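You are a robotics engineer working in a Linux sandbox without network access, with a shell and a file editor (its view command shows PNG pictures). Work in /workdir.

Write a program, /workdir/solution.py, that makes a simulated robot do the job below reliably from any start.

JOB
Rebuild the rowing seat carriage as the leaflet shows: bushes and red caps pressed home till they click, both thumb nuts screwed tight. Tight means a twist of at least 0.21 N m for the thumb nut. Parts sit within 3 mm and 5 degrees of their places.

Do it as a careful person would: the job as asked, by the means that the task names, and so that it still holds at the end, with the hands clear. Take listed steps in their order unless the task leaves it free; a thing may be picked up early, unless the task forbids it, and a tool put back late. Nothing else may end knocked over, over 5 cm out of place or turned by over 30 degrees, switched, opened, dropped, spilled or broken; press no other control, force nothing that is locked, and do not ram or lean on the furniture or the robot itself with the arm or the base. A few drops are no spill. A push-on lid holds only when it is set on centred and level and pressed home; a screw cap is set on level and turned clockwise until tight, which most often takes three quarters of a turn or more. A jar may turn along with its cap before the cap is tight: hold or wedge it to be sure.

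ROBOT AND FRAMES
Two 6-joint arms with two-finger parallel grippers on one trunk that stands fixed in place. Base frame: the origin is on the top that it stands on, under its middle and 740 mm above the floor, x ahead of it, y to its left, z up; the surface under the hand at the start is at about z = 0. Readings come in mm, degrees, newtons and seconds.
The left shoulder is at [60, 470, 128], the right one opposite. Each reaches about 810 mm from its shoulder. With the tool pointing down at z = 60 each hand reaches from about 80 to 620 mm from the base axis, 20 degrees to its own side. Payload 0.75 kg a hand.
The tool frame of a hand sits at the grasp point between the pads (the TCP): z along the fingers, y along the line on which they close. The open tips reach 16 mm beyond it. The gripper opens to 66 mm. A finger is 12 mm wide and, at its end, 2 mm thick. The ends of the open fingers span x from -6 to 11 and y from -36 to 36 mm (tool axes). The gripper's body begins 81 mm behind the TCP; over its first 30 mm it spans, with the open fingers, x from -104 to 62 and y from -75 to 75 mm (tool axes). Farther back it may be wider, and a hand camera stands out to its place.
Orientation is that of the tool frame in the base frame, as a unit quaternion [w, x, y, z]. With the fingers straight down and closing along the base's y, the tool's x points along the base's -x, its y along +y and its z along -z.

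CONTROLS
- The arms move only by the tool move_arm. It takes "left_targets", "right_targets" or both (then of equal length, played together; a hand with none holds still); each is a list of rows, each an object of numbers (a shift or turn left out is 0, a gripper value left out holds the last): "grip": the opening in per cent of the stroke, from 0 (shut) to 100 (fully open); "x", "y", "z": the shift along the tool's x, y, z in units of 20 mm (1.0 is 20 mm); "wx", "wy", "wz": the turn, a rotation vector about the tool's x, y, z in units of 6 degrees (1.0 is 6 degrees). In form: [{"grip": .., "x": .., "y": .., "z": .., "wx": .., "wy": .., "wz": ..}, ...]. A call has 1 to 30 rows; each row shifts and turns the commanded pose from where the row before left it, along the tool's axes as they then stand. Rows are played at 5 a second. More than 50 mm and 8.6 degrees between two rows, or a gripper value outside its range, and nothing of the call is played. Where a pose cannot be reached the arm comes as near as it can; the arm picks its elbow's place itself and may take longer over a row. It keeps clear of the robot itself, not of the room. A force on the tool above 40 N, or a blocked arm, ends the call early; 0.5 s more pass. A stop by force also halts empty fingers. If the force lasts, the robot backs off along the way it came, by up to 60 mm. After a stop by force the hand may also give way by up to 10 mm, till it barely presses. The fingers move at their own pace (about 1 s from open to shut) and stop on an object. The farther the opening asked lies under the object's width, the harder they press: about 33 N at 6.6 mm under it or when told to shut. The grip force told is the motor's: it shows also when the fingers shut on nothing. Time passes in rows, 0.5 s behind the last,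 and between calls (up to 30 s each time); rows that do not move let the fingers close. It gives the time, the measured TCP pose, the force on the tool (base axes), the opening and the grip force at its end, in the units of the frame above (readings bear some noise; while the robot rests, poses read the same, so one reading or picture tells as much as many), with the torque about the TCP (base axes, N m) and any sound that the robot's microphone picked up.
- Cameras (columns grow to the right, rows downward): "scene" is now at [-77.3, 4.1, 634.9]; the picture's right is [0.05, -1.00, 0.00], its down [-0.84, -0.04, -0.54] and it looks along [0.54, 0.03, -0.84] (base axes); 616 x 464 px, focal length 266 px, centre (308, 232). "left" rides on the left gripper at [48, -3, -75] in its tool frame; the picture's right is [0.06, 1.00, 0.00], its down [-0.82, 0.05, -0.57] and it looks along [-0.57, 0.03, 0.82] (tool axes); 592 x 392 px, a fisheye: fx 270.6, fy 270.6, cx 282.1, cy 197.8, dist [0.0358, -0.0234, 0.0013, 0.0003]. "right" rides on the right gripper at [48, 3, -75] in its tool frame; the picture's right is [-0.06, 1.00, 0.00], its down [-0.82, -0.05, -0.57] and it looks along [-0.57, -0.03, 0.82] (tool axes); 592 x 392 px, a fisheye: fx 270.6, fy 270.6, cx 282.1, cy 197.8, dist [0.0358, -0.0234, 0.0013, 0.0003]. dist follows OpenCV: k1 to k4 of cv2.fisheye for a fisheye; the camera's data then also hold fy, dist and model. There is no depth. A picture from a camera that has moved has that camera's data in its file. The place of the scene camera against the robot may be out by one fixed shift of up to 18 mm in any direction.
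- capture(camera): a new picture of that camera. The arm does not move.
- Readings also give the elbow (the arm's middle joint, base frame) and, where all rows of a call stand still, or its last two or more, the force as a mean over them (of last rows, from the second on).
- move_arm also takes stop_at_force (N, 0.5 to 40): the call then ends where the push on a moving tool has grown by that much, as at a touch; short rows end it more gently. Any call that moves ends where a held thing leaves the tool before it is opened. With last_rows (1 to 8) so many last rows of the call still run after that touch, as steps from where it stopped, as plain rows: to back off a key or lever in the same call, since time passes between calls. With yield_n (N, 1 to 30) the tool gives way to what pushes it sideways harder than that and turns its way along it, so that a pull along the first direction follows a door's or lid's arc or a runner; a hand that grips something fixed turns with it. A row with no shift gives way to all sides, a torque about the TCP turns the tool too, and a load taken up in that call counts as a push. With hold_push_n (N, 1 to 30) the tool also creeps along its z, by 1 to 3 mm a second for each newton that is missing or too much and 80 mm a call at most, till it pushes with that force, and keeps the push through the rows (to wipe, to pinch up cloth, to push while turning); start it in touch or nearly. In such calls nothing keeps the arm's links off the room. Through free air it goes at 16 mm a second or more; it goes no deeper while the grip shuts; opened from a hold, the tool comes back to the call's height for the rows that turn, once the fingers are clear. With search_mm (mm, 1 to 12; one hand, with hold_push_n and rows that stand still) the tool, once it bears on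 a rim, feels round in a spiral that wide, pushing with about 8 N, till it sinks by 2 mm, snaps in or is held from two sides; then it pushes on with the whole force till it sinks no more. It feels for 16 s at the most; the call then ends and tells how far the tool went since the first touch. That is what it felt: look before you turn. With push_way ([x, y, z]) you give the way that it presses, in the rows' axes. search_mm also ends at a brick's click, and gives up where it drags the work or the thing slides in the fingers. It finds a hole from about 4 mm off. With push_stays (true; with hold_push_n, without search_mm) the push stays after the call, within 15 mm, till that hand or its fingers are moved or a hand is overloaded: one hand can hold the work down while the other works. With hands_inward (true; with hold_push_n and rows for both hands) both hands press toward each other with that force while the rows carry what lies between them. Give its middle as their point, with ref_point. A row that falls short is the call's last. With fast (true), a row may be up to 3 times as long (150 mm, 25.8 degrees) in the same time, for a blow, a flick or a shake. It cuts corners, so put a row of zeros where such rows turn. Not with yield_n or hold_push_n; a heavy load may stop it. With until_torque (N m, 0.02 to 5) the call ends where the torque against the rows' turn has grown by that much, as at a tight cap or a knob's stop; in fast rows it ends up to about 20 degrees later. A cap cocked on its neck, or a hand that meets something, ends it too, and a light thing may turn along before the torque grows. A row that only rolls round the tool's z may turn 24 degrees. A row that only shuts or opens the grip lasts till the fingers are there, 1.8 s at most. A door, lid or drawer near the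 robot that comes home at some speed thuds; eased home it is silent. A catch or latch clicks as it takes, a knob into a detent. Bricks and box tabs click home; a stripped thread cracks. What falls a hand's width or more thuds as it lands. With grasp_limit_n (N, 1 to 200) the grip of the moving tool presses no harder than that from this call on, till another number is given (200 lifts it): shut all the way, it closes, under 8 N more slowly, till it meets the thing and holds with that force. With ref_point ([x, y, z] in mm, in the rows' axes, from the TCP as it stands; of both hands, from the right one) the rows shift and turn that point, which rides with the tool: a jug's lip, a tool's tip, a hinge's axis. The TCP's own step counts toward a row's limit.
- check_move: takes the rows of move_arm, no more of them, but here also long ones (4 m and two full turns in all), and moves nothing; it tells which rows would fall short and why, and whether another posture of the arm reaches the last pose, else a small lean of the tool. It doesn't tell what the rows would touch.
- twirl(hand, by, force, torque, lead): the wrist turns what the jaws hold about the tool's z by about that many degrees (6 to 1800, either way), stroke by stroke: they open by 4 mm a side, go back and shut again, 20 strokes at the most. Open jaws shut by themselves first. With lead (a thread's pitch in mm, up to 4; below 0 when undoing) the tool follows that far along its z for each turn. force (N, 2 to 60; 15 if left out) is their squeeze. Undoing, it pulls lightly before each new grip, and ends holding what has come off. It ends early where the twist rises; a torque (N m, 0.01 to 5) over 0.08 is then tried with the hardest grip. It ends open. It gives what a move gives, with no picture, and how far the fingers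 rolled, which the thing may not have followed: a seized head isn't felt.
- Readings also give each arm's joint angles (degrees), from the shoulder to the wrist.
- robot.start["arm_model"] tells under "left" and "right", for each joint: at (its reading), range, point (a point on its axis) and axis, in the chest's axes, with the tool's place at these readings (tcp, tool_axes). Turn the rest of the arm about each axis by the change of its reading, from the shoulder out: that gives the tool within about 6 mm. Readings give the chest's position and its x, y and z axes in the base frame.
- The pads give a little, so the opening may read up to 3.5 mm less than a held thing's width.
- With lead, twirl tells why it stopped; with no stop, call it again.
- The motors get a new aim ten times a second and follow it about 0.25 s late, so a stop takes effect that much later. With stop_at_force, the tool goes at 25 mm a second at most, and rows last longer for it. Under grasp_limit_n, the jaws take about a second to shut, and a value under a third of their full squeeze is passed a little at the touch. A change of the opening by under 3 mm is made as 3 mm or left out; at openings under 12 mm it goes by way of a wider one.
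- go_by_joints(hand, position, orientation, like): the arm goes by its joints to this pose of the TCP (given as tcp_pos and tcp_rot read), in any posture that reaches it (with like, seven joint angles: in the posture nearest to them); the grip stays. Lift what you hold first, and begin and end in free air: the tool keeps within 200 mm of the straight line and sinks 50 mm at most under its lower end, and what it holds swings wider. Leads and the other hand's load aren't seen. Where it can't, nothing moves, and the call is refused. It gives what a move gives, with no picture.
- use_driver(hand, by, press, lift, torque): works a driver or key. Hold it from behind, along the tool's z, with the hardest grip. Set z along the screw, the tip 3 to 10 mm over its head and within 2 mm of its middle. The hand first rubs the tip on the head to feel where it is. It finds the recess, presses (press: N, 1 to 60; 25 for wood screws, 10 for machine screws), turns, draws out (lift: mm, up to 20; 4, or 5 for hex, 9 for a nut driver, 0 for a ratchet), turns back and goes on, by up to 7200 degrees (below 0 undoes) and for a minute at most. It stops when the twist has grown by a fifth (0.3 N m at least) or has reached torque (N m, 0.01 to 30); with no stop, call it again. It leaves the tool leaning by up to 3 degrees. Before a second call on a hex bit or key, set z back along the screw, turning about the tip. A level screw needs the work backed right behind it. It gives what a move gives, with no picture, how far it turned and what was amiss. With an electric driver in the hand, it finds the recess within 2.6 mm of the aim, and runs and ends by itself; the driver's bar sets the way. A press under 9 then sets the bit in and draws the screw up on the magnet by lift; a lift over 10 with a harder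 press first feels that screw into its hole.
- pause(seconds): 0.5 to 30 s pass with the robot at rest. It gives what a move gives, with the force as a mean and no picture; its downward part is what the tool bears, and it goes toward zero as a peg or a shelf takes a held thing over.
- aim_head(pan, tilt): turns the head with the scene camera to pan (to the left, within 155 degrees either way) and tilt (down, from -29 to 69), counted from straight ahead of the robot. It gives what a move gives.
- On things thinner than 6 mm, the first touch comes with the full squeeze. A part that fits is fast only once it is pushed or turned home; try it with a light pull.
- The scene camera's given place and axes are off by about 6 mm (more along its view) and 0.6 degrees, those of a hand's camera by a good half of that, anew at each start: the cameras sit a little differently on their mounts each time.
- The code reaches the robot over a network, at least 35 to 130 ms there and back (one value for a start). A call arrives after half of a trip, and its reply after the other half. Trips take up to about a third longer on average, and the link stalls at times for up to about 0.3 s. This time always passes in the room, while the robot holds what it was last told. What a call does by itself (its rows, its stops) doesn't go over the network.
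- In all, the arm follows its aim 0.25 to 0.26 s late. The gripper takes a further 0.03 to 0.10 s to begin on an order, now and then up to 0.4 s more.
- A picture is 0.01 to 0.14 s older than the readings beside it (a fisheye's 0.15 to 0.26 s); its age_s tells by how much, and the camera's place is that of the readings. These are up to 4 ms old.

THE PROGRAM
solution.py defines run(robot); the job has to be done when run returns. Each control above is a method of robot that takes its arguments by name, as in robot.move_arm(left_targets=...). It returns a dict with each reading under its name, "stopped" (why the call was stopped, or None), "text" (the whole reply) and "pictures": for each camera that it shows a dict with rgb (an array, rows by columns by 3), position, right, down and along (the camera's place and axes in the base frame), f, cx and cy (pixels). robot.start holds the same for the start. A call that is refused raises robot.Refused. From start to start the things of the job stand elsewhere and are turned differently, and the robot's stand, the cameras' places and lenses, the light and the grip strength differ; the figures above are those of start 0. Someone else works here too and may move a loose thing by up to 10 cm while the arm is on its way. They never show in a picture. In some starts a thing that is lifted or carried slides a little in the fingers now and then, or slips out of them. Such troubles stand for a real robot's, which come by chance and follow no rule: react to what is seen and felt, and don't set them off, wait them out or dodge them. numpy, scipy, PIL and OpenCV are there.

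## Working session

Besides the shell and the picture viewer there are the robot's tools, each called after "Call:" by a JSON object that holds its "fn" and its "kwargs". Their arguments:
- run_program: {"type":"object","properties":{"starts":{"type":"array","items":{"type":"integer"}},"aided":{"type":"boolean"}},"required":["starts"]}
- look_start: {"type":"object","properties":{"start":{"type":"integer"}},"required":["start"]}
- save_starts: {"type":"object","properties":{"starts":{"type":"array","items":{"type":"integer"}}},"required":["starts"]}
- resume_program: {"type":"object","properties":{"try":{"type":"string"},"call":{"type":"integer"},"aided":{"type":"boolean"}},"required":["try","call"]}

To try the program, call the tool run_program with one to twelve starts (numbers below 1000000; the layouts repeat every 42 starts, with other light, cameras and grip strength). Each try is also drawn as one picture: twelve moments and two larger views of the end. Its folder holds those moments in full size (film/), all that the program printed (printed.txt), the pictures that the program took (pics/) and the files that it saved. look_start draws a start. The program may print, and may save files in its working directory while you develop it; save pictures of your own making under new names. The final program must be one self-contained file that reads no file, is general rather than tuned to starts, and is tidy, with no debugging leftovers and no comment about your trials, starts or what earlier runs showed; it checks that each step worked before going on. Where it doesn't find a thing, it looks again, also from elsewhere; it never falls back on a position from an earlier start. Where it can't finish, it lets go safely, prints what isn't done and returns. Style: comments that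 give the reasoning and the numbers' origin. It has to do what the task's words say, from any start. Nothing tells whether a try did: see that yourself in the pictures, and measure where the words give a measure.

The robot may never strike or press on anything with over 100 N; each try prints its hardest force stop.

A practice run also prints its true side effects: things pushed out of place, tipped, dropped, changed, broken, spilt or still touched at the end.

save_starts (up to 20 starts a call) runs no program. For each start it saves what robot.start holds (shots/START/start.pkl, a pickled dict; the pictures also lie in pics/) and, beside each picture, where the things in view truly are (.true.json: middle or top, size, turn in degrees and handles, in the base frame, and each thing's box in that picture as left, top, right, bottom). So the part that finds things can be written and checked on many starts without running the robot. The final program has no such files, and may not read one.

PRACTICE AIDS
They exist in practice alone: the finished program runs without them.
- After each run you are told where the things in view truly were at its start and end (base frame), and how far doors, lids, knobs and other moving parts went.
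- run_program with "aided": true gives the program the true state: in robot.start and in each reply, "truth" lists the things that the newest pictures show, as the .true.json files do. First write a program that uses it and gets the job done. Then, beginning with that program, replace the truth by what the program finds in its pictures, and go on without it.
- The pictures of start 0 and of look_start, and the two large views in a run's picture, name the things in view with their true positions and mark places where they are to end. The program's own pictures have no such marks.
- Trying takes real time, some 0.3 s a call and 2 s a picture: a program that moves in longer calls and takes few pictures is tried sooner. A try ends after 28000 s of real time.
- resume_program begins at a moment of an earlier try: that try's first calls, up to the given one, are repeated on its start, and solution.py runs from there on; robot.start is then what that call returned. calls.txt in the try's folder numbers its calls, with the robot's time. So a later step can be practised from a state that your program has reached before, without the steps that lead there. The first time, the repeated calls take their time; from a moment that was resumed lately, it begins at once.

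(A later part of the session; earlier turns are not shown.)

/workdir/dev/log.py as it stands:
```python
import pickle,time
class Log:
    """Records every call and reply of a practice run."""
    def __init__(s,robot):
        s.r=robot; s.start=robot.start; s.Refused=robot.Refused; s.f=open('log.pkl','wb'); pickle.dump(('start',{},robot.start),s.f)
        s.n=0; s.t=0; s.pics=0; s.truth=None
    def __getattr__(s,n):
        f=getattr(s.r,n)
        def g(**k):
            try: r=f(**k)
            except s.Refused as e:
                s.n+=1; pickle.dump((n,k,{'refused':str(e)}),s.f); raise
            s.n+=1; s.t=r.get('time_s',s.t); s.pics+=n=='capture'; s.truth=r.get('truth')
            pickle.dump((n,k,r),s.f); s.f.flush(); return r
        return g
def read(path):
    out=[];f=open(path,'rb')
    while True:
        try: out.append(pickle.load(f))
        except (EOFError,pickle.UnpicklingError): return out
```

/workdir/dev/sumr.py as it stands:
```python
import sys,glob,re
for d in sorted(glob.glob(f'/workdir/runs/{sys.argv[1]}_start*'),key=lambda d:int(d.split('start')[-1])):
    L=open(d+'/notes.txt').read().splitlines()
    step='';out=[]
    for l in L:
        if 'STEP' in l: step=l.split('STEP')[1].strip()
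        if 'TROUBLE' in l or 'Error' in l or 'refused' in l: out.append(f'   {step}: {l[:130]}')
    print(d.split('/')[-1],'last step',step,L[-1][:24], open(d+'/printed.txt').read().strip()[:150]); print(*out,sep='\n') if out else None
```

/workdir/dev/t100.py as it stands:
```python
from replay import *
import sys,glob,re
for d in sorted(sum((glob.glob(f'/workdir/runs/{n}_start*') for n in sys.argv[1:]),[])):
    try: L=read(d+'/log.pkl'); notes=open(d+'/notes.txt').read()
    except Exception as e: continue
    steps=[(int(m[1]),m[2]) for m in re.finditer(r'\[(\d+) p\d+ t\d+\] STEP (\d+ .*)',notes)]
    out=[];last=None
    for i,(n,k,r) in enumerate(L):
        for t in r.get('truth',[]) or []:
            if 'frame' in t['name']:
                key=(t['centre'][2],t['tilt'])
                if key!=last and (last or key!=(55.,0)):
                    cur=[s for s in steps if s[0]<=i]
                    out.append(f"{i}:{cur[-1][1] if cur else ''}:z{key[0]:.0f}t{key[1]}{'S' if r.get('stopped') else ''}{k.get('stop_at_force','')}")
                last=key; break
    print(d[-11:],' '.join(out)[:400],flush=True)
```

```bash
cd /workdir; python3 dev/sumr.py 036 | cut -c1-170; cd dev; python3 t100.py 036 | tr ' ' '\n' | grep -E "start|z(5[89]|[6-9][0-9])" | tr '\n' ' '
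```

```text
036_start151 last step 14 push cap [700 p160 t1240]    chec 
   3 seat roller: [136 p35 t255] TROUBLE the fingers missed the seat roller 
   3 seat roller: [177 p50 t370] TROUBLE the fingers missed the seat roller 
036_start175 last step 14 push cap [642 p136 t1049]    chec 
   8 spacer sleeve: [367 p86 t618] TROUBLE stopped in row 3 (right hand): the held thing left the tool; the commanded pose is now the measured one 
036_start176 last step 14 push cap [522 p113 t874]    check 
036_start181 last step 14 push cap [508 p109 t892]    check 
036_start183 last step 14 push cap [581 p123 t978]    check 
036_start185 last step 14 push cap [621 p120 t1009]    chec 
036_start187 last step 14 push cap [570 p116 t937]    check 
036_start191 last step 14 push cap [599 p133 t999]    check 
   5 bronze bush: [193 p48 t338] TROUBLE stopped in row 9 (left hand): the held thing left the tool; the commanded pose is now the measured one 
   5 bronze bush: [208 p53 t365] TROUBLE no free way for the arm 
   5 bronze bush: [209 p53 t368] TROUBLE stopped in row 4 (left hand): the held thing left the tool; the commanded pose is now the measured one 
036_start192 last step 14 push cap [539 p112 t875]    check 
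036_start194 last step 14 push cap [535 p115 t922]    check 
036_start195 last step 14 push cap [760 p165 t1282]    chec 
   2 seat roller: [101 p26 t184] TROUBLE stopped in row 4 (left hand): the held thing left the tool; the commanded pose is now the measured one 
   12 thumb nut: [542 p117 t904] TROUBLE the thumb nut is not on its pin 
   12 thumb nut: [597 p132 t1008] TROUBLE the thumb nut has not taken its thread 
   12 thumb nut: [639 p144 t1077] TROUBLE the thumb nut is not on its pin 
036_start196 last step 14 push cap [572 p127 t982]    check 
36_start151 36_start175 36_start176 36_start181 36_start183 36_start185 36_start187 36_start191 36_start192 36_start194 36_start195 36_start196 
```

```bash
cd /workdir; awk '/STEP 3 /,/STEP 4 /' runs/036_start151/notes.txt | grep -vE "settle|reach" | sed -E 's/(spacer sleeve|spacer ring|guide roller|push cap|thumb nut|bronze bush|side plate) \[[^]]*\] [0-9]+ [0-9.]+; ?//g' | cut -c1-190 | head -70
```

```text
[120 p31 t222] STEP 3 seat roller
[123 p32 t228] loose 
[124 p33 t228] loose 
[124 p33 t228] candidate seat roller 70.35 right [ 227.2 -140.    52.6] [0. 1. 0.] 0.43 90.00 -24
[126 p34 t236]    sees seat roller [ 240.8 -144.8   52.6] 90 0.40; seat roller [240.  -72.8  52.6] 90 0.38; seat roller [ 403.  -141.5   24.6] 90 0.37; seat roller [230.5 -10.5  52.6] 90 0.4
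[126 p34 t236] candidate seat roller 71.42 right [ 240.8 -144.8   52.6] [-1.  0.  0.] 0.40 180.00 -40
[128 p35 t240]    other 0.64 0.52 [ 1.  -0.   0.2]
[128 p35 t240]    other 0.64 0.64 [-1.  -0.  -0.2]
[128 p35 t240]    near 0.64 [-5.1 -4.4  4.5  0.4 -9.3  0.5]
[135 p35 t253]    grip 0.00 17.20 [-0.2, 0.5, 0.0]
[136 p35 t255] TROUBLE the fingers missed the seat roller 
[141 p36 t265] loose 
[141 p36 t265] candidate seat roller 77.02 right [228.  -12.   52.6] [-0. -1.  0.] 0.47 90.00 48
[143 p37 t272]    sees seat roller [-17.5   9.5  24.6] 90 0.64; seat roller [13.  57.5 24.6] 90 0.47; seat roller [242.5 -46.5  52.6] 90 0.36; seat roller [273.5 -84.8  52.6] 90 0.26; seat r
[143 p37 t272] candidate seat roller 79.15 right [242.5 -46.5  52.6] [ 1.  -0.3  0. ] 0.36 165.00 -24
[145 p38 t277]    other 0.39 0.58 [-1.  -0.   0.1]
[145 p38 t277]    other 0.58 0.47 [-1.   0.   0.1]
[145 p38 t277]    near 0.58 [  48.    19.4    0.1   -7.5    0.2 -162.9]
[145 p38 t277] candidate seat roller 79.53 left [13.  57.5 24.6] [0.7 0.7 0. ] 0.47 225.00 48
[148 p39 t290]    sees seat roller [-3.  17.8 24.6] 90 0.54; seat roller [241.7 -21.4  54.9] 85 0.36; seat roller [273.5 -84.8  52.6] 90 0.26; seat roller [ 227.2 -139.2   52.6] 90 0.42; sea
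[148 p39 t290] candidate seat roller 84.50 left [-3.  17.8 24.6] [-0.5  0.9  0. ] 0.54 120.00 -40
[150 p40 t296]    other 0.31 0.19 [ 0.5 -0.8  0.1]
[150 p40 t296]    other 0.31 0.31 [-0.5  0.8 -0.2]
[150 p40 t296]    near 0.31 [ -7.3   8.    4.  -10.3  -6.3   4. ]
[153 p41 t307] loose 
[154 p42 t307] loose 
[156 p43 t317]    sees seat roller [ 307.2 -148.8   52.6] 90 0.38; seat roller [307.2 -61.   52.6] 90 0.31; seat roller [261.  -43.2  52.6] 90 0.27; seat roller [498.5 -46.2  24.6] 90 0.22; 
[156 p43 t317] candidate seat roller 72.86 right [ 307.2 -148.8   52.6] [1. 0. 0.] 0.38 180.00 -24
[158 p44 t320]    other 0.45 0.46 [-1.  -0.  -0.2]
[158 p44 t320]    other 0.45 0.50 [-0.  -1.   0.2]
[158 p44 t320]    near 0.45 [ -4.6  -1.2  -7.3  -0.1 -13.5  -0. ]
[160 p45 t329]    sees seat roller [236.8 -20.8  52.6] 90 0.40; seat roller [ 237.5 -138.2   52.6] 90 0.36; seat roller [288.8 -73.8  52.6] 90 0.25; seat roller [ 307.2 -148.8   52.6] 90 0.3
[160 p45 t329] candidate seat roller 77.86 right [ 429.5 -157.8   24.9] [0. 0. 1.] 0.35 -19.78 36
[162 p46 t332]    sees seat roller [ 366.5 -367.2   24.6] 90 0.65; seat roller [ 479.2 -252.8   24.6] 90 0.39; seat roller [ 428.8 -156.8   24.9] 0 0.38; seat roller [496.  -91.2  24.6] 90 0
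[164 p47 t336]    sees seat roller [ 294.2 -149.5   52.6] 90 0.35; seat roller [240.8 -52.8  52.6] 90 0.33; seat roller [ 242.5 -148.8   52.6] 90 0.33; seat roller [ 273.8 -101.    52.6] 90 
[164 p47 t336] candidate seat roller 70.67 right [ 428.8 -156.8   24.9] [0. 0. 1.] 0.38 -19.64 36
[166 p48 t341]    sees seat roller [ 366.5 -368.    24.6] 90 0.59; seat roller [484.8 -73.5  24.6] 90 0.49; seat roller [ 479.2 -252.    24.6] 90 0.40; seat roller [ 428.8 -156.8   24.9] 0 0
[166 p48 t341] candidate seat roller 88.96 right [484.8 -73.5  24.6] [ 0.5 -0.9  0. ] 0.49 -60.00 -40
[168 p49 t346]    other 0.23 0.21 [-0.5  0.9 -0. ]
[168 p49 t346]    other 0.23 0.74 [-1.  -0.  -0.1]
[168 p49 t346]    near 0.74 [  59.9  -24.     1.5    3.4   -2.  -117.9]
[171 p50 t357]    other 0.42 0.50 [1.  0.  0.3]
[171 p50 t357]    near 0.42 [ -0.4   1.3   3.1  -0.2 -12.8  -1.4]
[176 p50 t369]    grip 0.00 25.90 [-1.8, -0.1, 1.4]
[177 p50 t370] TROUBLE the fingers missed the seat roller 
[183 p51 t382] loose seat roller [514. 115.] 90 0.59; seat roller [ 430. -158.] 0 0.51;
[183 p51 t382] candidate seat roller 60.93 right [ 429.8 -157.8   24.9] [0. 0. 1.] 0.51 -4.80 24
[185 p52 t388]    sees seat roller [ 403.2 -360.8   24.6] 90 0.54; seat roller [ 429.5 -157.5   24.9] 0 0.52; seat roller [493.5  68.8  24.6] 90 0.47; seat roller [ 510.5 -251.    24.6] 90 0
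[187 p53 t393] loose seat roller [514. 115.] 90 0.59; seat roller [ 430. -158.] 0 0.51;
[187 p53 t393] candidate seat roller 60.87 right [ 430.2 -158.2   24.9] [0. 0. 1.] 0.51 -4.89 24
[189 p54 t399]    sees seat roller [ 411.2 -356.8   24.6] 90 0.55; seat roller [ 429.5 -156.8   24.9] 0 0.53; seat roller [493.8  69.   24.6] 90 0.47; seat roller [ 509.8 -251.    24.6] 90 0
[191 p55 t404] loose seat roller [514. 115.] 90 0.59; seat roller [ 430. -158.] 0 0.51;
[191 p55 t404] candidate seat roller 60.74 right [ 430.2 -158.2   24.9] [0. 0. 1.] 0.51 -4.89 24
[193 p56 t410]    sees seat roller [ 402.5 -360.    24.6] 90 0.58; seat roller [ 429.5 -156.8   24.9] 0 0.52; seat roller [493.   66.5  24.6] 90 0.49; seat roller [ 509.5 -251.    24.6] 90 0
[195 p57 t416]    sees seat roller [ 308.  -148.8   52.6] 90 0.38; seat roller [306.5 -68.   52.6] 90 0.30; seat roller [260.8 -44.   52.6] 90 0.27; seat roller [ 402.5 -360.    24.6] 90 0.5
[195 p57 t416] candidate seat roller 43.68 right [ 429.5 -156.8   24.9] [0. 0. 1.] 0.52 -4.69 36
[197 p58 t422]    sees seat roller [ 410.2 -360.    24.6] 90 0.63; seat roller [492.   64.   24.6] 90 0.56; seat roller [ 428.8 -156.8   24.9] 0 0.46; seat roller [ 509.5 -251.    24.6] 90 0
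[199 p59 t425]    sees seat roller [235.3 -20.   52.6] 90 0.48; seat roller [ 235.2 -137.5   52.6] 90 0.37; seat roller [288.  -51.   52.6] 90 0.22; seat roller [ 410.2 -360.    24.6] 90 0.6
[199 p59 t425] candidate seat roller 53.07 right [ 428.8 -156.8   24.9] [0. 0. 1.] 0.46 -19.64 36
[201 p60 t428]    sees seat roller [ 366.5 -368.8   24.6] 90 0.57; seat roller [ 428.8 -156.8   24.9] 0 0.47; seat roller [ 520.  -241.5   24.6] 90 0.26; seat roller [ 520.  -125.8   24.6] 9
[203 p61 t433]    sees seat roller [240.  -53.8  52.6] 90 0.33; seat roller [ 242.5 -148.8   52.6] 90 0.33; seat roller [ 274.5 -101.8   52.6] 90 0.31; seat roller [ 366.5 -368.8   24.6] 90 
[203 p61 t433] candidate seat roller 52.31 right [ 428.8 -156.8   24.9] [0. 0. 1.] 0.47 -19.64 36
[205 p62 t437]    sees seat roller [ 367.2 -367.2   24.6] 90 0.63; seat roller [ 428.8 -156.8   24.9] 0 0.50; seat roller [504.8 -64.8  24.6] 90 0.42; seat roller [ 520.  -117.8   24.6] 90 0
[207 p63 t442]    sees seat roller [ 6.5 -6.2 24.6] 90 0.50; seat roller [236.8 -21.8  52.6] 90 0.40; seat roller [329.5  62.5  24.6] 90 0.37; seat roller [ 288.8 -113.5   52.6] 90 0.28; sea
[207 p63 t442] candidate seat roller 46.21 right [ 428.8 -156.8   24.9] [0. 0. 1.] 0.50 -19.64 36
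[209 p64 t446]    sees seat roller [ 365.5 -369.5   24.6] 90 0.62; seat roller [ 428.  -157.8   24.9] 0 0.49; seat roller [ 519.2 -117.8   24.6] 90 0.33; seat roller [ 520.  -242.5   24.6] 9
[209 p64 t446] candidate seat roller 85.59 left [329.5  62.5  24.6] [-0.3 -1.   0. ] 0.37 75.00 -40
[212 p65 t455]    sees seat roller [503.2   2.5  24.6] 90 0.40; seat roller [277.8  25.5  52.6] 90 0.28; seat roller [ 365.5 -369.5   24.6] 90 0.62; seat roller [ 428.  -157.8   24.9] 0 0.49
[212 p65 t455] candidate seat roller 47.99 right [ 428.  -157.8   24.9] [0. 0. 1.] 0.49 -19.67 36
[215 p66 t464]    sees seat roller [ 365.  -365.8   24.6] 90 0.61; seat roller [ 428.  -157.5   24.9] 180 0.49; seat roller [504.  -65.5  24.6] 90 0.42; seat roller [ 520.  -240.8   24.6] 90
```

```bash
cd /workdir && ls && ls tmp/solution_final_035.py && diff -r src src_run035 && echo same && wc -l tmp/solution_final_035.py solution.py src/*
```

```text
__pycache__
build.py
dev
pics
runs
shots
solution.py
src
src_ctx3
src_run020
src_run023
src_run024
src_run025
src_run027
src_run029
src_run033
src_run035
start0
tmp
tmp/solution_final_035.py
same
  2388 tmp/solution_final_035.py
  2450 solution.py
    99 src/10_base.py
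   212 src/20_view.py
   430 src/30_arm.py
    91 src/40_things.py
   226 src/45_parts.py
    68 src/47_plate.py
   233 src/50_room.py
   404 src/60_hand.py
   658 src/70_job.py
  7259 total
```

```bash
cd /workdir && cp tmp/solution_final_035.py solution.py && python3 -m py_compile solution.py && sed -n 1,560p solution.py
```

```text
"""Rebuild the rowing seat carriage as its leaflet shows.

The order is: spacer rings, seat rollers, bushes (pressed till they click), guide rollers, spacer sleeves,
side plate, thumb nuts (screwed tight) and push caps (pressed till they click).

The arms' readings are off by more than the parts' play. So each hand's camera fits the outline of the
carriage frame to learn its arm's errors, and measures each part before it is taken, in the fingers and on
its pin. The right hand fits all parts; the left one brings it those that are out of its reach.
"""
import re
from collections import namedtuple
from contextlib import suppress
from copy import copy
from functools import cache, cached_property
from itertools import combinations, product, repeat

import cv2
import numpy as np
from scipy.spatial.transform import Rotation

X, Y, Z = np.eye(3)


# ------------------------------------------------------------------ geometry
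# Lengths are in mm and angles in degrees. A pose is a 4 x 4 matrix; a step is
# six numbers, a shift and a rotation vector, both in the parent's axes.

def turn(vector):
    return cv2.Rodrigues(np.radians(vector, dtype=float))[0]


def turn_of(axes):
    return np.degrees(cv2.Rodrigues(np.ascontiguousarray(axes))[0].ravel())


def pose(position=(0, 0, 0), axes=np.eye(3)):
    result = np.eye(4)
    result[:3, :3], result[:3, 3] = axes, position
    return result


def invert(place):
    return pose(-place[:3, 3] @ place[:3, :3], place[:3, :3].T)


def carry(place, points):
    return np.asarray(points, float) @ place[:3, :3].T + place[:3, 3]


def nudge(place, step):
    return pose(place[:3, 3] + step[:3], turn(step[3:]) @ place[:3, :3])


def shifted(place, shift):
    return pose(place[:3, 3] + shift, place[:3, :3])


def step_to(goal, place):
    return np.r_[goal[:3, 3] - place[:3, 3], turn_of(goal[:3, :3] @ place[:3, :3].T)]


def length(vector):
    return np.linalg.norm(vector, axis=-1)


def unit(vector):
    return vector / (length(vector)[..., None] + 1e-12)


def heading(vector):
    return np.degrees(np.arctan2(vector[1], vector[0]))


def wrap(angle):
    return (angle + 180) % 360 - 180


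def off_upright(axis):
    return np.degrees(np.arccos(np.clip(axis[2], -1, 1)))


def ramp(value, zero, one):
    return np.clip((value - zero) / (one - zero), 0, 1)


def spokes(count):
    """Level unit vectors, evenly spread round the circle."""
    angle = np.arange(count) * 2 * np.pi / count
    return np.c_[np.cos(angle), np.sin(angle), 0 * angle]


def slopes(place_of, state):
    """How the pose place_of(state) changes with each entry of the state."""
    here = place_of(state)
    return np.array([step_to(place_of(state + d), here) for d in 0.05 * np.eye(len(state))]).T / 0.05


class Trouble(Exception):
    """A step cannot be done as things stand."""


# ------------------------------------------------------------------ pictures

class View:
    """A picture, its lens, and the best known pose of the camera that took it."""

    def __init__(self, picture):
        self.rgb = picture["rgb"].astype(np.float32)
        axes = np.array([picture["right"], picture["down"], picture["along"]]).T
        self.pose = pose(picture["position"], Rotation.from_matrix(axes).as_matrix())
        self.focal = np.array([picture["f"], picture.get("fy", picture["f"])])
        self.centre = np.array([picture["cx"], picture["cy"]]) - 0.5
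        self.dist = picture.get("dist")
        # Where the room is seen. A fisheye's picture ends 305 px from its middle.
        height, width = self.rgb.shape[:2]
        self.usable = np.ones((height, width), np.float32)
        if self.dist is not None:
            rows, columns = np.mgrid[:height, :width]
            self.usable[np.hypot(columns - self.centre[0], rows - self.centre[1]) > 290] = 0

    def pixels(self, points):
        """Project points that are given in the camera's axes."""
        if self.dist is None:
            return points[..., :2] / np.maximum(points[..., 2:], 1) * self.focal + self.centre
        radius = length(points[..., :2]) + 1e-9
        angle = np.minimum(np.arctan2(radius, points[..., 2]), 1.6)
        square, (k1, k2, k3, k4) = angle * angle, self.dist
        bend = 1 + square * (k1 + square * (k2 + square * (k3 + square * k4)))
        return points[..., :2] * (angle * bend / radius)[..., None] * self.focal + self.centre

    def project(self, points):
        return self.pixels(carry(invert(self.pose), points))

    def cover(self, pixels, margin=3):
        """Mark the convex hull of these pixels as hidden."""
        hull = cv2.convexHull(np.clip(pixels, -3000, 3000).round().astype(np.int32))
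        cv2.fillConvexPoly(self.usable, hull, 0)
        cv2.polylines(self.usable, [hull], True, 0, 2 * margin)

    def without(self, silhouettes):
        """A copy in which these hulls, too, are hidden."""
        view = copy(self)
        view.tones, view.table, view.usable = self.tones, self.table, self.usable.copy()
        for pixels in silhouettes:
            view.cover(pixels, 2)
        return view

    @cached_property
    def tones(self):
        """Redness, yellowness and lightness, as log ratios to the table nearby.

        The table is the light wood that fills most of each picture. Measuring
        against it takes out the camera's colour cast and the patches of sun.
        """
        red, green, blue = cv2.split(np.log(cv2.GaussianBlur(self.rgb, (0, 0), 0.6) + 8))
        tones = np.dstack([red - green, green - blue, (red + green + blue) / 3])
        wood = (abs(tones[..., 0] - 0.12) < 0.17) & (abs(tones[..., 1] - 0.28) < 0.18) & (tones[..., 2] > 4.2)
        wood &= self.usable > 0
        usual = np.median(tones[wood], axis=0) if wood.sum() > 500 else np.array([0.12, 0.25, 5.0])
        table = (table_misfit(tones - usual) < 0.7) & (self.usable > 0)
        small = cv2.resize(np.dstack([(tones - usual) * table[..., None], table]).astype(np.float32),
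                           None, fx=0.25, fy=0.25, interpolation=cv2.INTER_AREA)
        wide = cv2.GaussianBlur(small, (0, 0), 10)
        near = cv2.GaussianBlur(small, (0, 0), 2.5) + 0.1 * wide
        local = np.dstack([wide[..., :2] / (wide[..., 3:] + 0.02), near[..., 2] / (near[..., 3] + 0.002)])
        return (tones - usual - cv2.resize(local, tones.shape[1::-1])).astype(np.float32)

    @cached_property
    def table(self):
        """From 0 to 1, how much each pixel looks like the bare table."""
        return ramp(table_misfit(self.tones), 1.2, 0.8) * self.usable


def table_misfit(tones):
    """Under 1 for the table's tones. Sunlight warms the wood as it lightens it, and shade cools it."""
    red, yellow, light = np.moveaxis(tones, -1, 0)
    sun = np.clip(light, -0.4, 0.6)
    red, yellow = (tone - np.clip(tone, np.minimum(0.1 * sun, 0), np.maximum(0.16 * sun, 0)) for tone in (red, yellow))
    return np.maximum.reduce([abs(red) / 0.08, abs(yellow) / 0.15, abs(red + yellow) / 0.16, abs(light) / 1.1])


def disc(radius):
    return cv2.getStructuringElement(cv2.MORPH_ELLIPSE, (2 * radius + 1,) * 2)


def sample(image, pixels):
    """Bilinear samples of an image; zero outside it."""
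    flat = pixels.reshape(-1, 2).astype(np.float32)
    block = np.resize(flat, (len(flat) // 512 + 1, 512, 2))
    values = cv2.remap(image, block, None, cv2.INTER_LINEAR)
    return values.reshape((-1,) + image.shape[2:])[:len(flat)].reshape(pixels.shape[:-1] + image.shape[2:])


# ------------------------------------------------------------------ fitting edges

Edges = namedtuple("Edges", "points along outward")
Fit = namedtuple("Fit", "state cov share count")


def straight(start, end, outward, spacing=4.0, trim=2.0):
    """Points on a straight edge, short of its corners."""
    start, end = np.array(start, float), np.array(end, float)
    span, along = length(end - start), unit(end - start)
    points = start + np.linspace(trim, span - trim, max(int(span / spacing), 3))[:, None] * along
    return Edges(points, np.tile(along, (len(points), 1)), np.tile(outward, (len(points), 1)).astype(float))


def joined(edges):
    return Edges(*map(np.concatenate, zip(*edges)))


def only(edges, which):
    return Edges(*(part[which] for part in edges))


def outline(view, place, edges):
    """Pixels and outward normals of edges whose owner has this pose in the camera."""
    pixels, ahead, outside = (view.pixels(carry(place, edges.points + 0.2 * way))
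                              for way in (0, edges.along, edges.outward))
    normals = unit((ahead - pixels)[:, ::-1] * [1, -1])
    return pixels, normals * np.where(((outside - pixels) * normals).sum(1) < 0, -1, 1)[:, None]


def any_change(colours):
    """Strength of a colour step of either sign, along profiles sampled every half pixel."""
    return length(colours[:, 3:] - colours[:, :-3]) / np.sqrt(3)


def to_lighter(colours):
    light = colours.mean(-1)
    return light[:, 3:] - light[:, :-3]


def to_wood(colours):
    """A step from grey metal to wood: red less blue, scaled so that the metal reads zero."""
    inside = colours[:, :3].mean(1) + 1
    warmth = colours[..., 0] - colours[..., 2] * np.median(inside[:, 0] / inside[:, 2])
    return warmth[:, 3:] - warmth[:, :-3]


def find_edges(view, pixels, normals, span, strength_of):
    """Offset of the clearest step within span pixels along each normal, if seen, and if clear."""
    offsets = np.arange(-span - 1.25, span + 1.3, 0.5)
    probes = pixels[:, None] + offsets[:, None] * normals[:, None]
    seen = sample(view.usable, probes).min(1) > 0.9
    if not seen.any():
        return np.zeros(len(pixels)), seen, seen
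    strength = np.zeros((len(pixels), len(offsets) - 3))
    strength[seen] = strength_of(sample(view.rgb, probes[seen]))
    middles = offsets[3:] - 0.75
    before, here, after = strength[:, :-2], strength[:, 1:-1], strength[:, 2:]
    peaks = np.where((here >= before) & (here >= after), here, 0)
    best = np.arange(len(pixels)), (peaks * np.exp(-0.5 * (middles[1:-1] / span) ** 2)).argmax(1)
    bend = np.minimum(before[best] - 2 * here[best] + after[best], -1e-6)
    # The grain of the pictures makes steps of up to about 5 grey levels.
    return (middles[best[1] + 1] + 0.25 * np.clip((before[best] - after[best]) / bend, -1, 1),
            seen, peaks[best] > 6)


def fit_edges(view, edges_of, place_of, mean, cov, spans, strength_of=any_change, state=None):
    """Kalman update of a state from the edges of a thing whose pose in the camera is place_of(state).

    The edges are sought within ever smaller spans. share is the part of the
    count of points in view that end up within 0.8 px of a clear edge.
    """
    state = mean if state is None else state
    for span in spans:
        place = place_of(state)
        edges = edges_of(place)
        pixels, normals = outline(view, place, edges)
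        offsets, seen, clear = find_edges(view, pixels, normals, span, strength_of)
        if clear.sum() < 6:
            return Fit(mean, cov, 0.0, int(seen.sum()))
        moves = np.array([((view.pixels(carry(nudge(place, d), edges.points)) - pixels) * normals).sum(1) / 0.05
                          for d in 0.05 * np.eye(6)] + [np.ones(len(pixels))]).T
        # The seventh unknown: blur and shading make a whole outline look up to 0.25 px larger or smaller.
        chain = np.vstack([slopes(place_of, state), 0 * state])
        spread, back = chain @ cov @ chain.T + np.diag([0] * 6 + [0.25 ** 2]), chain @ (mean - state)
        misses = offsets
        for _ in range(5):
            # Neighbouring points err alike, so all together count as 16 readings good to 0.25 px.
            weights = clear / (1 + (misses / (0.3 * span)) ** 2) ** 2 * min(16 / clear.sum(), 0.3) / 0.25 ** 2
            information = moves.T @ (moves * weights[:, None])
            blend = np.linalg.inv(np.eye(7) + information @ spread)
            pull = blend @ moves.T @ (weights * (offsets - moves @ back))
            misses = offsets - moves @ (back + spread @ pull)
        gain = cov @ chain.T
        state = mean + gain @ pull
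    cov = cov - gain @ blend @ information @ gain.T
    return Fit(state, (cov + cov.T) / 2, (clear & (abs(misses) < 0.8)).sum() / seen.sum(), int(seen.sum()))


def search_edges(view, edges, place_of, mean, cov, inside, reaches=(7, 5, 3, 2)):
    """A start for fit_edges: the likely state in which the image 'inside' falls most across the edges."""
    random = np.random.default_rng(0)
    place, chain = place_of(mean), slopes(place_of, mean)
    spread = chain @ cov @ chain.T + 1e-6 * np.eye(6)
    edges = only(edges, np.s_[::max(len(edges.points) // 60, 1)])
    best, scatter = np.zeros(6), 1.5 * spread
    for reach in reaches:
        normals = outline(view, nudge(place, best), edges)[1]
        steps = np.vstack([best, random.multivariate_normal(best, scatter, 2500)])
        axes = Rotation.from_rotvec(steps[:, 3:], degrees=True).as_matrix() @ place[:3, :3]
        pixels = view.pixels(edges.points @ axes.transpose(0, 2, 1) + place[:3, 3] + steps[:, None, :3])
        soft = cv2.GaussianBlur(inside, (0, 0), 0.35 * reach)
        inner, outer = pixels - reach * normals, pixels + reach * normals
        score = ((sample(soft, inner) - sample(soft, outer))
                 * sample(view.usable, inner) * sample(view.usable, outer)).mean(1)
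        good = steps[np.argsort(-score)[:15]]
        best, scatter = good[0], (good - good[0]).T @ (good - good[0]) / len(good) + 0.002 * spread
    return mean + cov @ chain.T @ np.linalg.solve(spread, best)


# ------------------------------------------------------------------ the gripper

STROKE = 66.0
TIP = 16.4      # the fingertips' reach beyond the TCP
PAD_X = 2.5     # the middle of a fingertip's width, along the tool's x

# Sections through a finger, measured in the hand cameras' pictures: z, the span in x,
# and how far its inner and outer face lie outside half the opening.
FINGER = np.array([[TIP, -2, 8, 0, 2.5], [-25, -17, 18, 4, 20], [-44, -25, 26, 6, 27],
                   [-58, -27, 25, 7, 28], [-81, -22, 22, 7, 28]])


def finger_corners(width, side):
    return np.array([[x, side * (width / 2 + y), z]
                     for z, *spans in FINGER for x in spans[:2] for y in spans[2:]])


@cache
def gripper_points(width):
    """Points on the fingers and the gripper's body, dense enough that no pin or flange fits between them."""
    points = []
    for z in np.arange(TIP, -71, -7.5):
        x0, x1, inner, outer = (np.interp(-z, -FINGER[:, 0], FINGER[:, column]) for column in range(1, 5))
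        points += [[x, side * (width / 2 + y), z] for side in (-1, 1)
                   for x in np.linspace(x0, x1, int((x1 - x0) / 13) + 2)
                   for y in np.linspace(inner, outer, int((outer - inner) / 13) + 2)]
    # The rail's face and back, the two cameras' faces and backs, and the wrist.
    for grid in ((range(-24, 25, 8), np.linspace(-75, 75, 19), [-71]), ((-24, 24), range(-75, 76, 25), (-90, -111)),
                 (range(38, 63, 8), np.linspace(-15, 15, 5), [-67]), ((38, 62), (-15, 15), [-100]),
                 (range(-104, -53, 10), range(-35, 36, 10), [-88]), ((-104, -80, -55), (-35, 0, 35), [-135]),
                 ((-40, 40), (-40, 40), (-160, -220))):
        points += product(*grid)
    return np.array(points, float)


def leaning(yaw, tilt=0.0):
    """Tool axes for fingers that point down, tilted toward the heading yaw, and close across it."""
    return turn(Z * yaw) @ turn(Y * (180 - tilt))


def finger_edges(width):
    """The sharp edges of both fingers that stand out against the table in the hand's camera."""
    edges = []
    for side in (-1, 1):
        near, far, root, back, knuckle = (
            [x, side * (width / 2 + y), z] for x, y, z in
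            [(7.69, -0.1, 16.44), (-1.94, -0.14, 16.44), (-24.95, 6.27, -46.7),
             (7.69, 2.32, 16.44), (14.81, 17.33, -18.8)])
        edges += [straight(near, far, -side * Y, 1.8), straight(far, root, -side * Y),
                  straight(back, knuckle, X + side * Y, 2.8)]
    return joined(edges)


def nominal_mount(hand):
    """Pose of a hand's camera in the tool frame: the stated one, with its usual decimals."""
    side = 1 if hand == "right" else -1
    axes = np.array([[-0.0597 * side, 0.9982, -0.0002 * side], [-0.8168, -0.0489 * side, -0.5748],
                     [-0.5738, -0.0342 * side, 0.8183]]).T
    return pose([48, 2.9 * side, -74.7], Rotation.from_matrix(axes).as_matrix())


# ------------------------------------------------------------------ the arms

def read_pose(reading, hand):
    w, x, y, z = reading[hand + "_tcp_rot"]
    return pose(reading[hand + "_tcp_pos"], Rotation.from_quat([x, y, z, w]).as_matrix())


class Chain:
    """Kinematics of one arm, elbow up.

    Its angles: azimuth, the upper arm's lean from the vertical, elbow, forearm
    roll, wrist pitch, tool roll.
    """

    NEAR = 90.0     # the wrist keeps this far from the shoulder's upright axis, where the azimuth would flip

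    def __init__(self, start, hand):
        model = {key: np.array(value, float) for key, value in start["arm_model"][hand].items()}
        real = model["range"][:, 1] > model["range"][:, 0]
        points, axes = model["point"][real] + start["chest position"], model["axis"][real]
        tcp = model["tcp"] + start["chest position"]
        self.shoulder = points[1]
        self.upper, self.fore, self.hand = length(np.diff([*points[[1, 2, 4]], tcp], axis=0))
        angles = self.angles(pose(tcp, model["tool_axes"].T))
        across = turn(Z * angles[0]) @ Y
        own_axes = [Z, across, across, points[4] - points[2], across, tcp - points[4]]
        signs = np.sign((axes * own_axes).sum(1))
        ends = angles[:, None] + signs[:, None] * (model["range"][real] - model["at"][real, None])
        self.low, self.high = ends.min(1), ends.max(1)
        # Stay clear of the stretched elbow and the straight wrist, where small moves need large turns,
        # and leave the tool some roll for corrections.
        self.low[2], self.low[4] = 17, 12
        self.low[5], self.high[5] = -166, 166

    def links(self, angles):
        """The elbow's and the wrist's place, and the tool's axes."""
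        forearm = turn(Z * angles[0]) @ turn(Y * (angles[1] + angles[2]))
        elbow = self.shoulder + self.upper * (forearm @ turn(-Y * angles[2]))[:, 2]
        return (elbow, elbow + self.fore * forearm[:, 2],
                forearm @ turn(Z * angles[3]) @ turn(Y * angles[4]) @ turn(Z * angles[5]))

    def pose(self, angles):
        _, wrist, axes = self.links(angles)
        return pose(wrist + self.hand * axes[:, 2], axes)

    def angles(self, tool):
        """The angles for a pose; out of reach, the arm is stretched toward it."""
        wrist = tool[:3, 3] - self.hand * tool[:3, 2] - self.shoulder
        cosine = (wrist @ wrist - self.upper ** 2 - self.fore ** 2) / (2 * self.upper * self.fore)
        elbow = np.arccos(np.clip(cosine, -1, 1))
        lean = (np.arctan2(length(wrist[:2]), wrist[2])
                - np.arctan2(self.fore * np.sin(elbow), self.upper + self.fore * np.cos(elbow)))
        azimuth, lean, elbow = heading(wrist), np.degrees(lean), np.degrees(elbow)
        rest = (turn(Z * azimuth) @ turn(Y * (lean + elbow))).T @ tool[:3, :3]
        return np.array([azimuth, lean, elbow, heading(rest[:2, 2]), off_upright(rest[:, 2]),
                         heading([-rest[2, 0], rest[2, 1]])])

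    def drawn_in(self, tool):
        """The level shift along the arm that brings a pose within reach."""
        wrist = tool[:3, 3] - self.hand * tool[:3, 2] - self.shoulder
        reach = (self.upper + self.fore) * np.cos(np.radians(self.low[2] / 2 + 1.5))
        out, farthest = length(wrist[:2]), np.sqrt(max(reach ** 2 - wrist[2] ** 2, 200 ** 2))
        return unit(wrist * [1, 1, 0]) * (np.clip(out, self.NEAR + 15, farthest) - out)

    def slack(self, angles):
        """The least distance of any joint from the end of its range, with 4 mm of the wrist's way as a degree."""
        out = np.sin(np.radians(np.cumsum(angles[1:3]))) @ [self.upper, self.fore]
        return min(*(angles - self.low), *(self.high - angles), (out - self.NEAR) / 4)

    def levers(self, angles):
        """The tool's level distance from the shoulder and the elbow, in 500 and 300 mm."""
        upper, fore, hand = np.sin(np.radians(np.cumsum(angles[[1, 2, 4]]))) * [self.upper, self.fore, self.hand]
        return np.array([(upper + fore + hand) / 500, (fore + hand) / 300])


class Belief:
    """One Gaussian belief about the frame's place and about the errors of arms and cameras."""

    # The spread of each quantity before anything is seen, from the robot's description.
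    SHARED = {"frame": [30, 30, 8], "scene": [9, 9, 11, 0.6, 0.6, 0.6]}
    PER_ARM = {"joints": [1.5, 2, 2, 2.5, 2.5, 2.5], "base": [3, 3, 3, 0.2, 0.2, 0], "sag": [0.5, 0.5],
               "play": [0.1] * 6, "mount": [2.7, 2.1, 3.5, 0.3, 0.3, 0.3], "drift": [0.6] * 3 + [0.2] * 3}

    def __init__(self):
        spreads = dict(self.SHARED)
        spreads.update({(hand, name): spread for hand in ("left", "right") for name, spread in self.PER_ARM.items()})
        ends = np.cumsum([len(spread) for spread in spreads.values()])
        self.at = {key: slice(end - len(spread), end) for (key, spread), end in zip(spreads.items(), ends)}
        self.spread = np.concatenate(list(spreads.values())).astype(float)
        self.mean, self.cov = np.zeros(ends[-1]), np.diag(self.spread ** 2)

    def forget(self, key, kept):
        """Let a quantity fade back toward its prior."""
        at = self.at[key]
        self.mean[at] *= kept
        self.cov[at] *= kept
        self.cov[:, at] *= kept
        self.cov[at, at] += np.diag((1 - kept ** 2) * self.spread[at] ** 2)

    def loosen(self, key, spread):
        self.cov[self.at[key], self.at[key]] += np.diag(np.square(spread))

    def frame(self, state=None):
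        x, y, yaw = (self.mean if state is None else state)[self.at["frame"]]
        return pose([x, y, 0], turn(Z * yaw))


class Arm:
    """One arm: where its tool truly is, and how to bring it somewhere despite sag and friction."""

    # A joint comes to rest short of its command by about this much friction, and gravity
    # adds this much at the shoulder and the elbow for each unit of Chain.levers.
    FRICTION = np.array([0.3, 0.72, 0.45, 0.16, 0.09, 0.25])
    SAG = np.array([1.3, 0.48])
    STIFFNESS = np.array([4.5] * 3 + [1.25] * 3)            # N m for each degree that a joint is held off its aim
    LEAST = np.array([0.04, 0.12, 0.04, 0.03, 0.03, 0.1])   # smaller moves of a joint are left out
    LEAN = 1.3          # how far the tool may lean so that a large joint need not move

    def __init__(self, robot, hand, belief):
        self.robot, self.hand, self.belief = robot, hand, belief
        self.chain, self.mount0 = Chain(robot.start, hand), nominal_mount(hand)
        self.stated_mount = invert(read_pose(robot.start, hand)) @ View(robot.start["pictures"][hand]).pose
        self.reading = robot.start
        self.clicked = False                    # whether a click was heard since this was last cleared
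        self.angles = self.chain.angles(read_pose(robot.start, hand))
        self.command = read_pose(robot.start, hand)     # the commanded pose, which rows are relative to,
        self.sure = False                               # and whether it is known exactly
        self.way = np.zeros(6)                  # the way in which each joint moved last
        # Each joint's lag as (offset, friction), refined from where its moves end.
        self.lag = np.c_[np.zeros(6), self.FRICTION]
        self.lag_cov = np.array([np.diag([0.15 ** 2, (0.3 * band) ** 2]) for band in self.FRICTION])
        self.bias = np.zeros((2, 6))            # what is left of the lag in the present posture, for either way
        self.barred = []                        # tool poses at which the robot would not go on
        self.load = None                        # the Part in the fingers, in the tool's axes

    @property
    def width(self):
        return self.reading[self.hand + "_width"]

    @property
    def twist(self):
        """The torque with which the tool turns its load clockwise."""
        return -read_pose(self.reading, self.hand)[:3, 2] @ self.reading[self.hand + "_torque"]

    @property
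    def focus(self):
        """The point of the tool that has to be exact: the held part's underside, or else the fingertips."""
        return TIP * Z if self.load is None else self.load.place[:3, 3]

    def tool(self, angles=None, state=None):
        """The tool's true pose when the joints read these angles."""
        angles = self.angles if angles is None else angles
        state = self.belief.mean if state is None else state
        joints, base, sag, play, drift = (state[self.belief.at[self.hand, name]]
                                          for name in ("joints", "base", "sag", "play", "drift"))
        true = angles + joints + play * self.way
        true[1:3] += sag * self.chain.levers(angles)
        foot = pose(self.chain.shoulder)
        return nudge(nudge(foot, base) @ invert(foot) @ self.chain.pose(true), drift)

    def mount(self, state=None):
        return nudge(self.mount0, (self.belief.mean if state is None else state)[self.belief.at[self.hand, "mount"]])

    def camera(self, state=None):
        return self.tool(state=state) @ self.mount(state)

    def solve(self, goal, rounds=4):
        """The joint readings at which the tool truly has this pose."""
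        angles = self.chain.angles(goal)
        for _ in range(rounds):
            angles = self.chain.angles(goal @ invert(self.tool(angles)) @ self.chain.pose(angles))
        return angles

    def note(self, reading):
        angles = self.chain.angles(read_pose(reading, self.hand))
        change = angles - self.angles
        # What the model leaves unexplained changes over some 20 degrees of the large joints.
        self.belief.forget((self.hand, "drift"), 0.97 * np.exp(-length(change / [20, 20, 20, 40, 40, 90])))
        self.reading, self.angles = reading, angles
        self.clicked |= bool(re.search(r"heard:.*(snap|click)", reading["text"]))

    def dragging(self, angles):
        """The way and strength of each joint's friction. The shoulder's grows with its load."""
        return self.way * [1, self.chain.levers(angles)[0], 1, 1, 1, 1]

    def trailing(self, angles):
```

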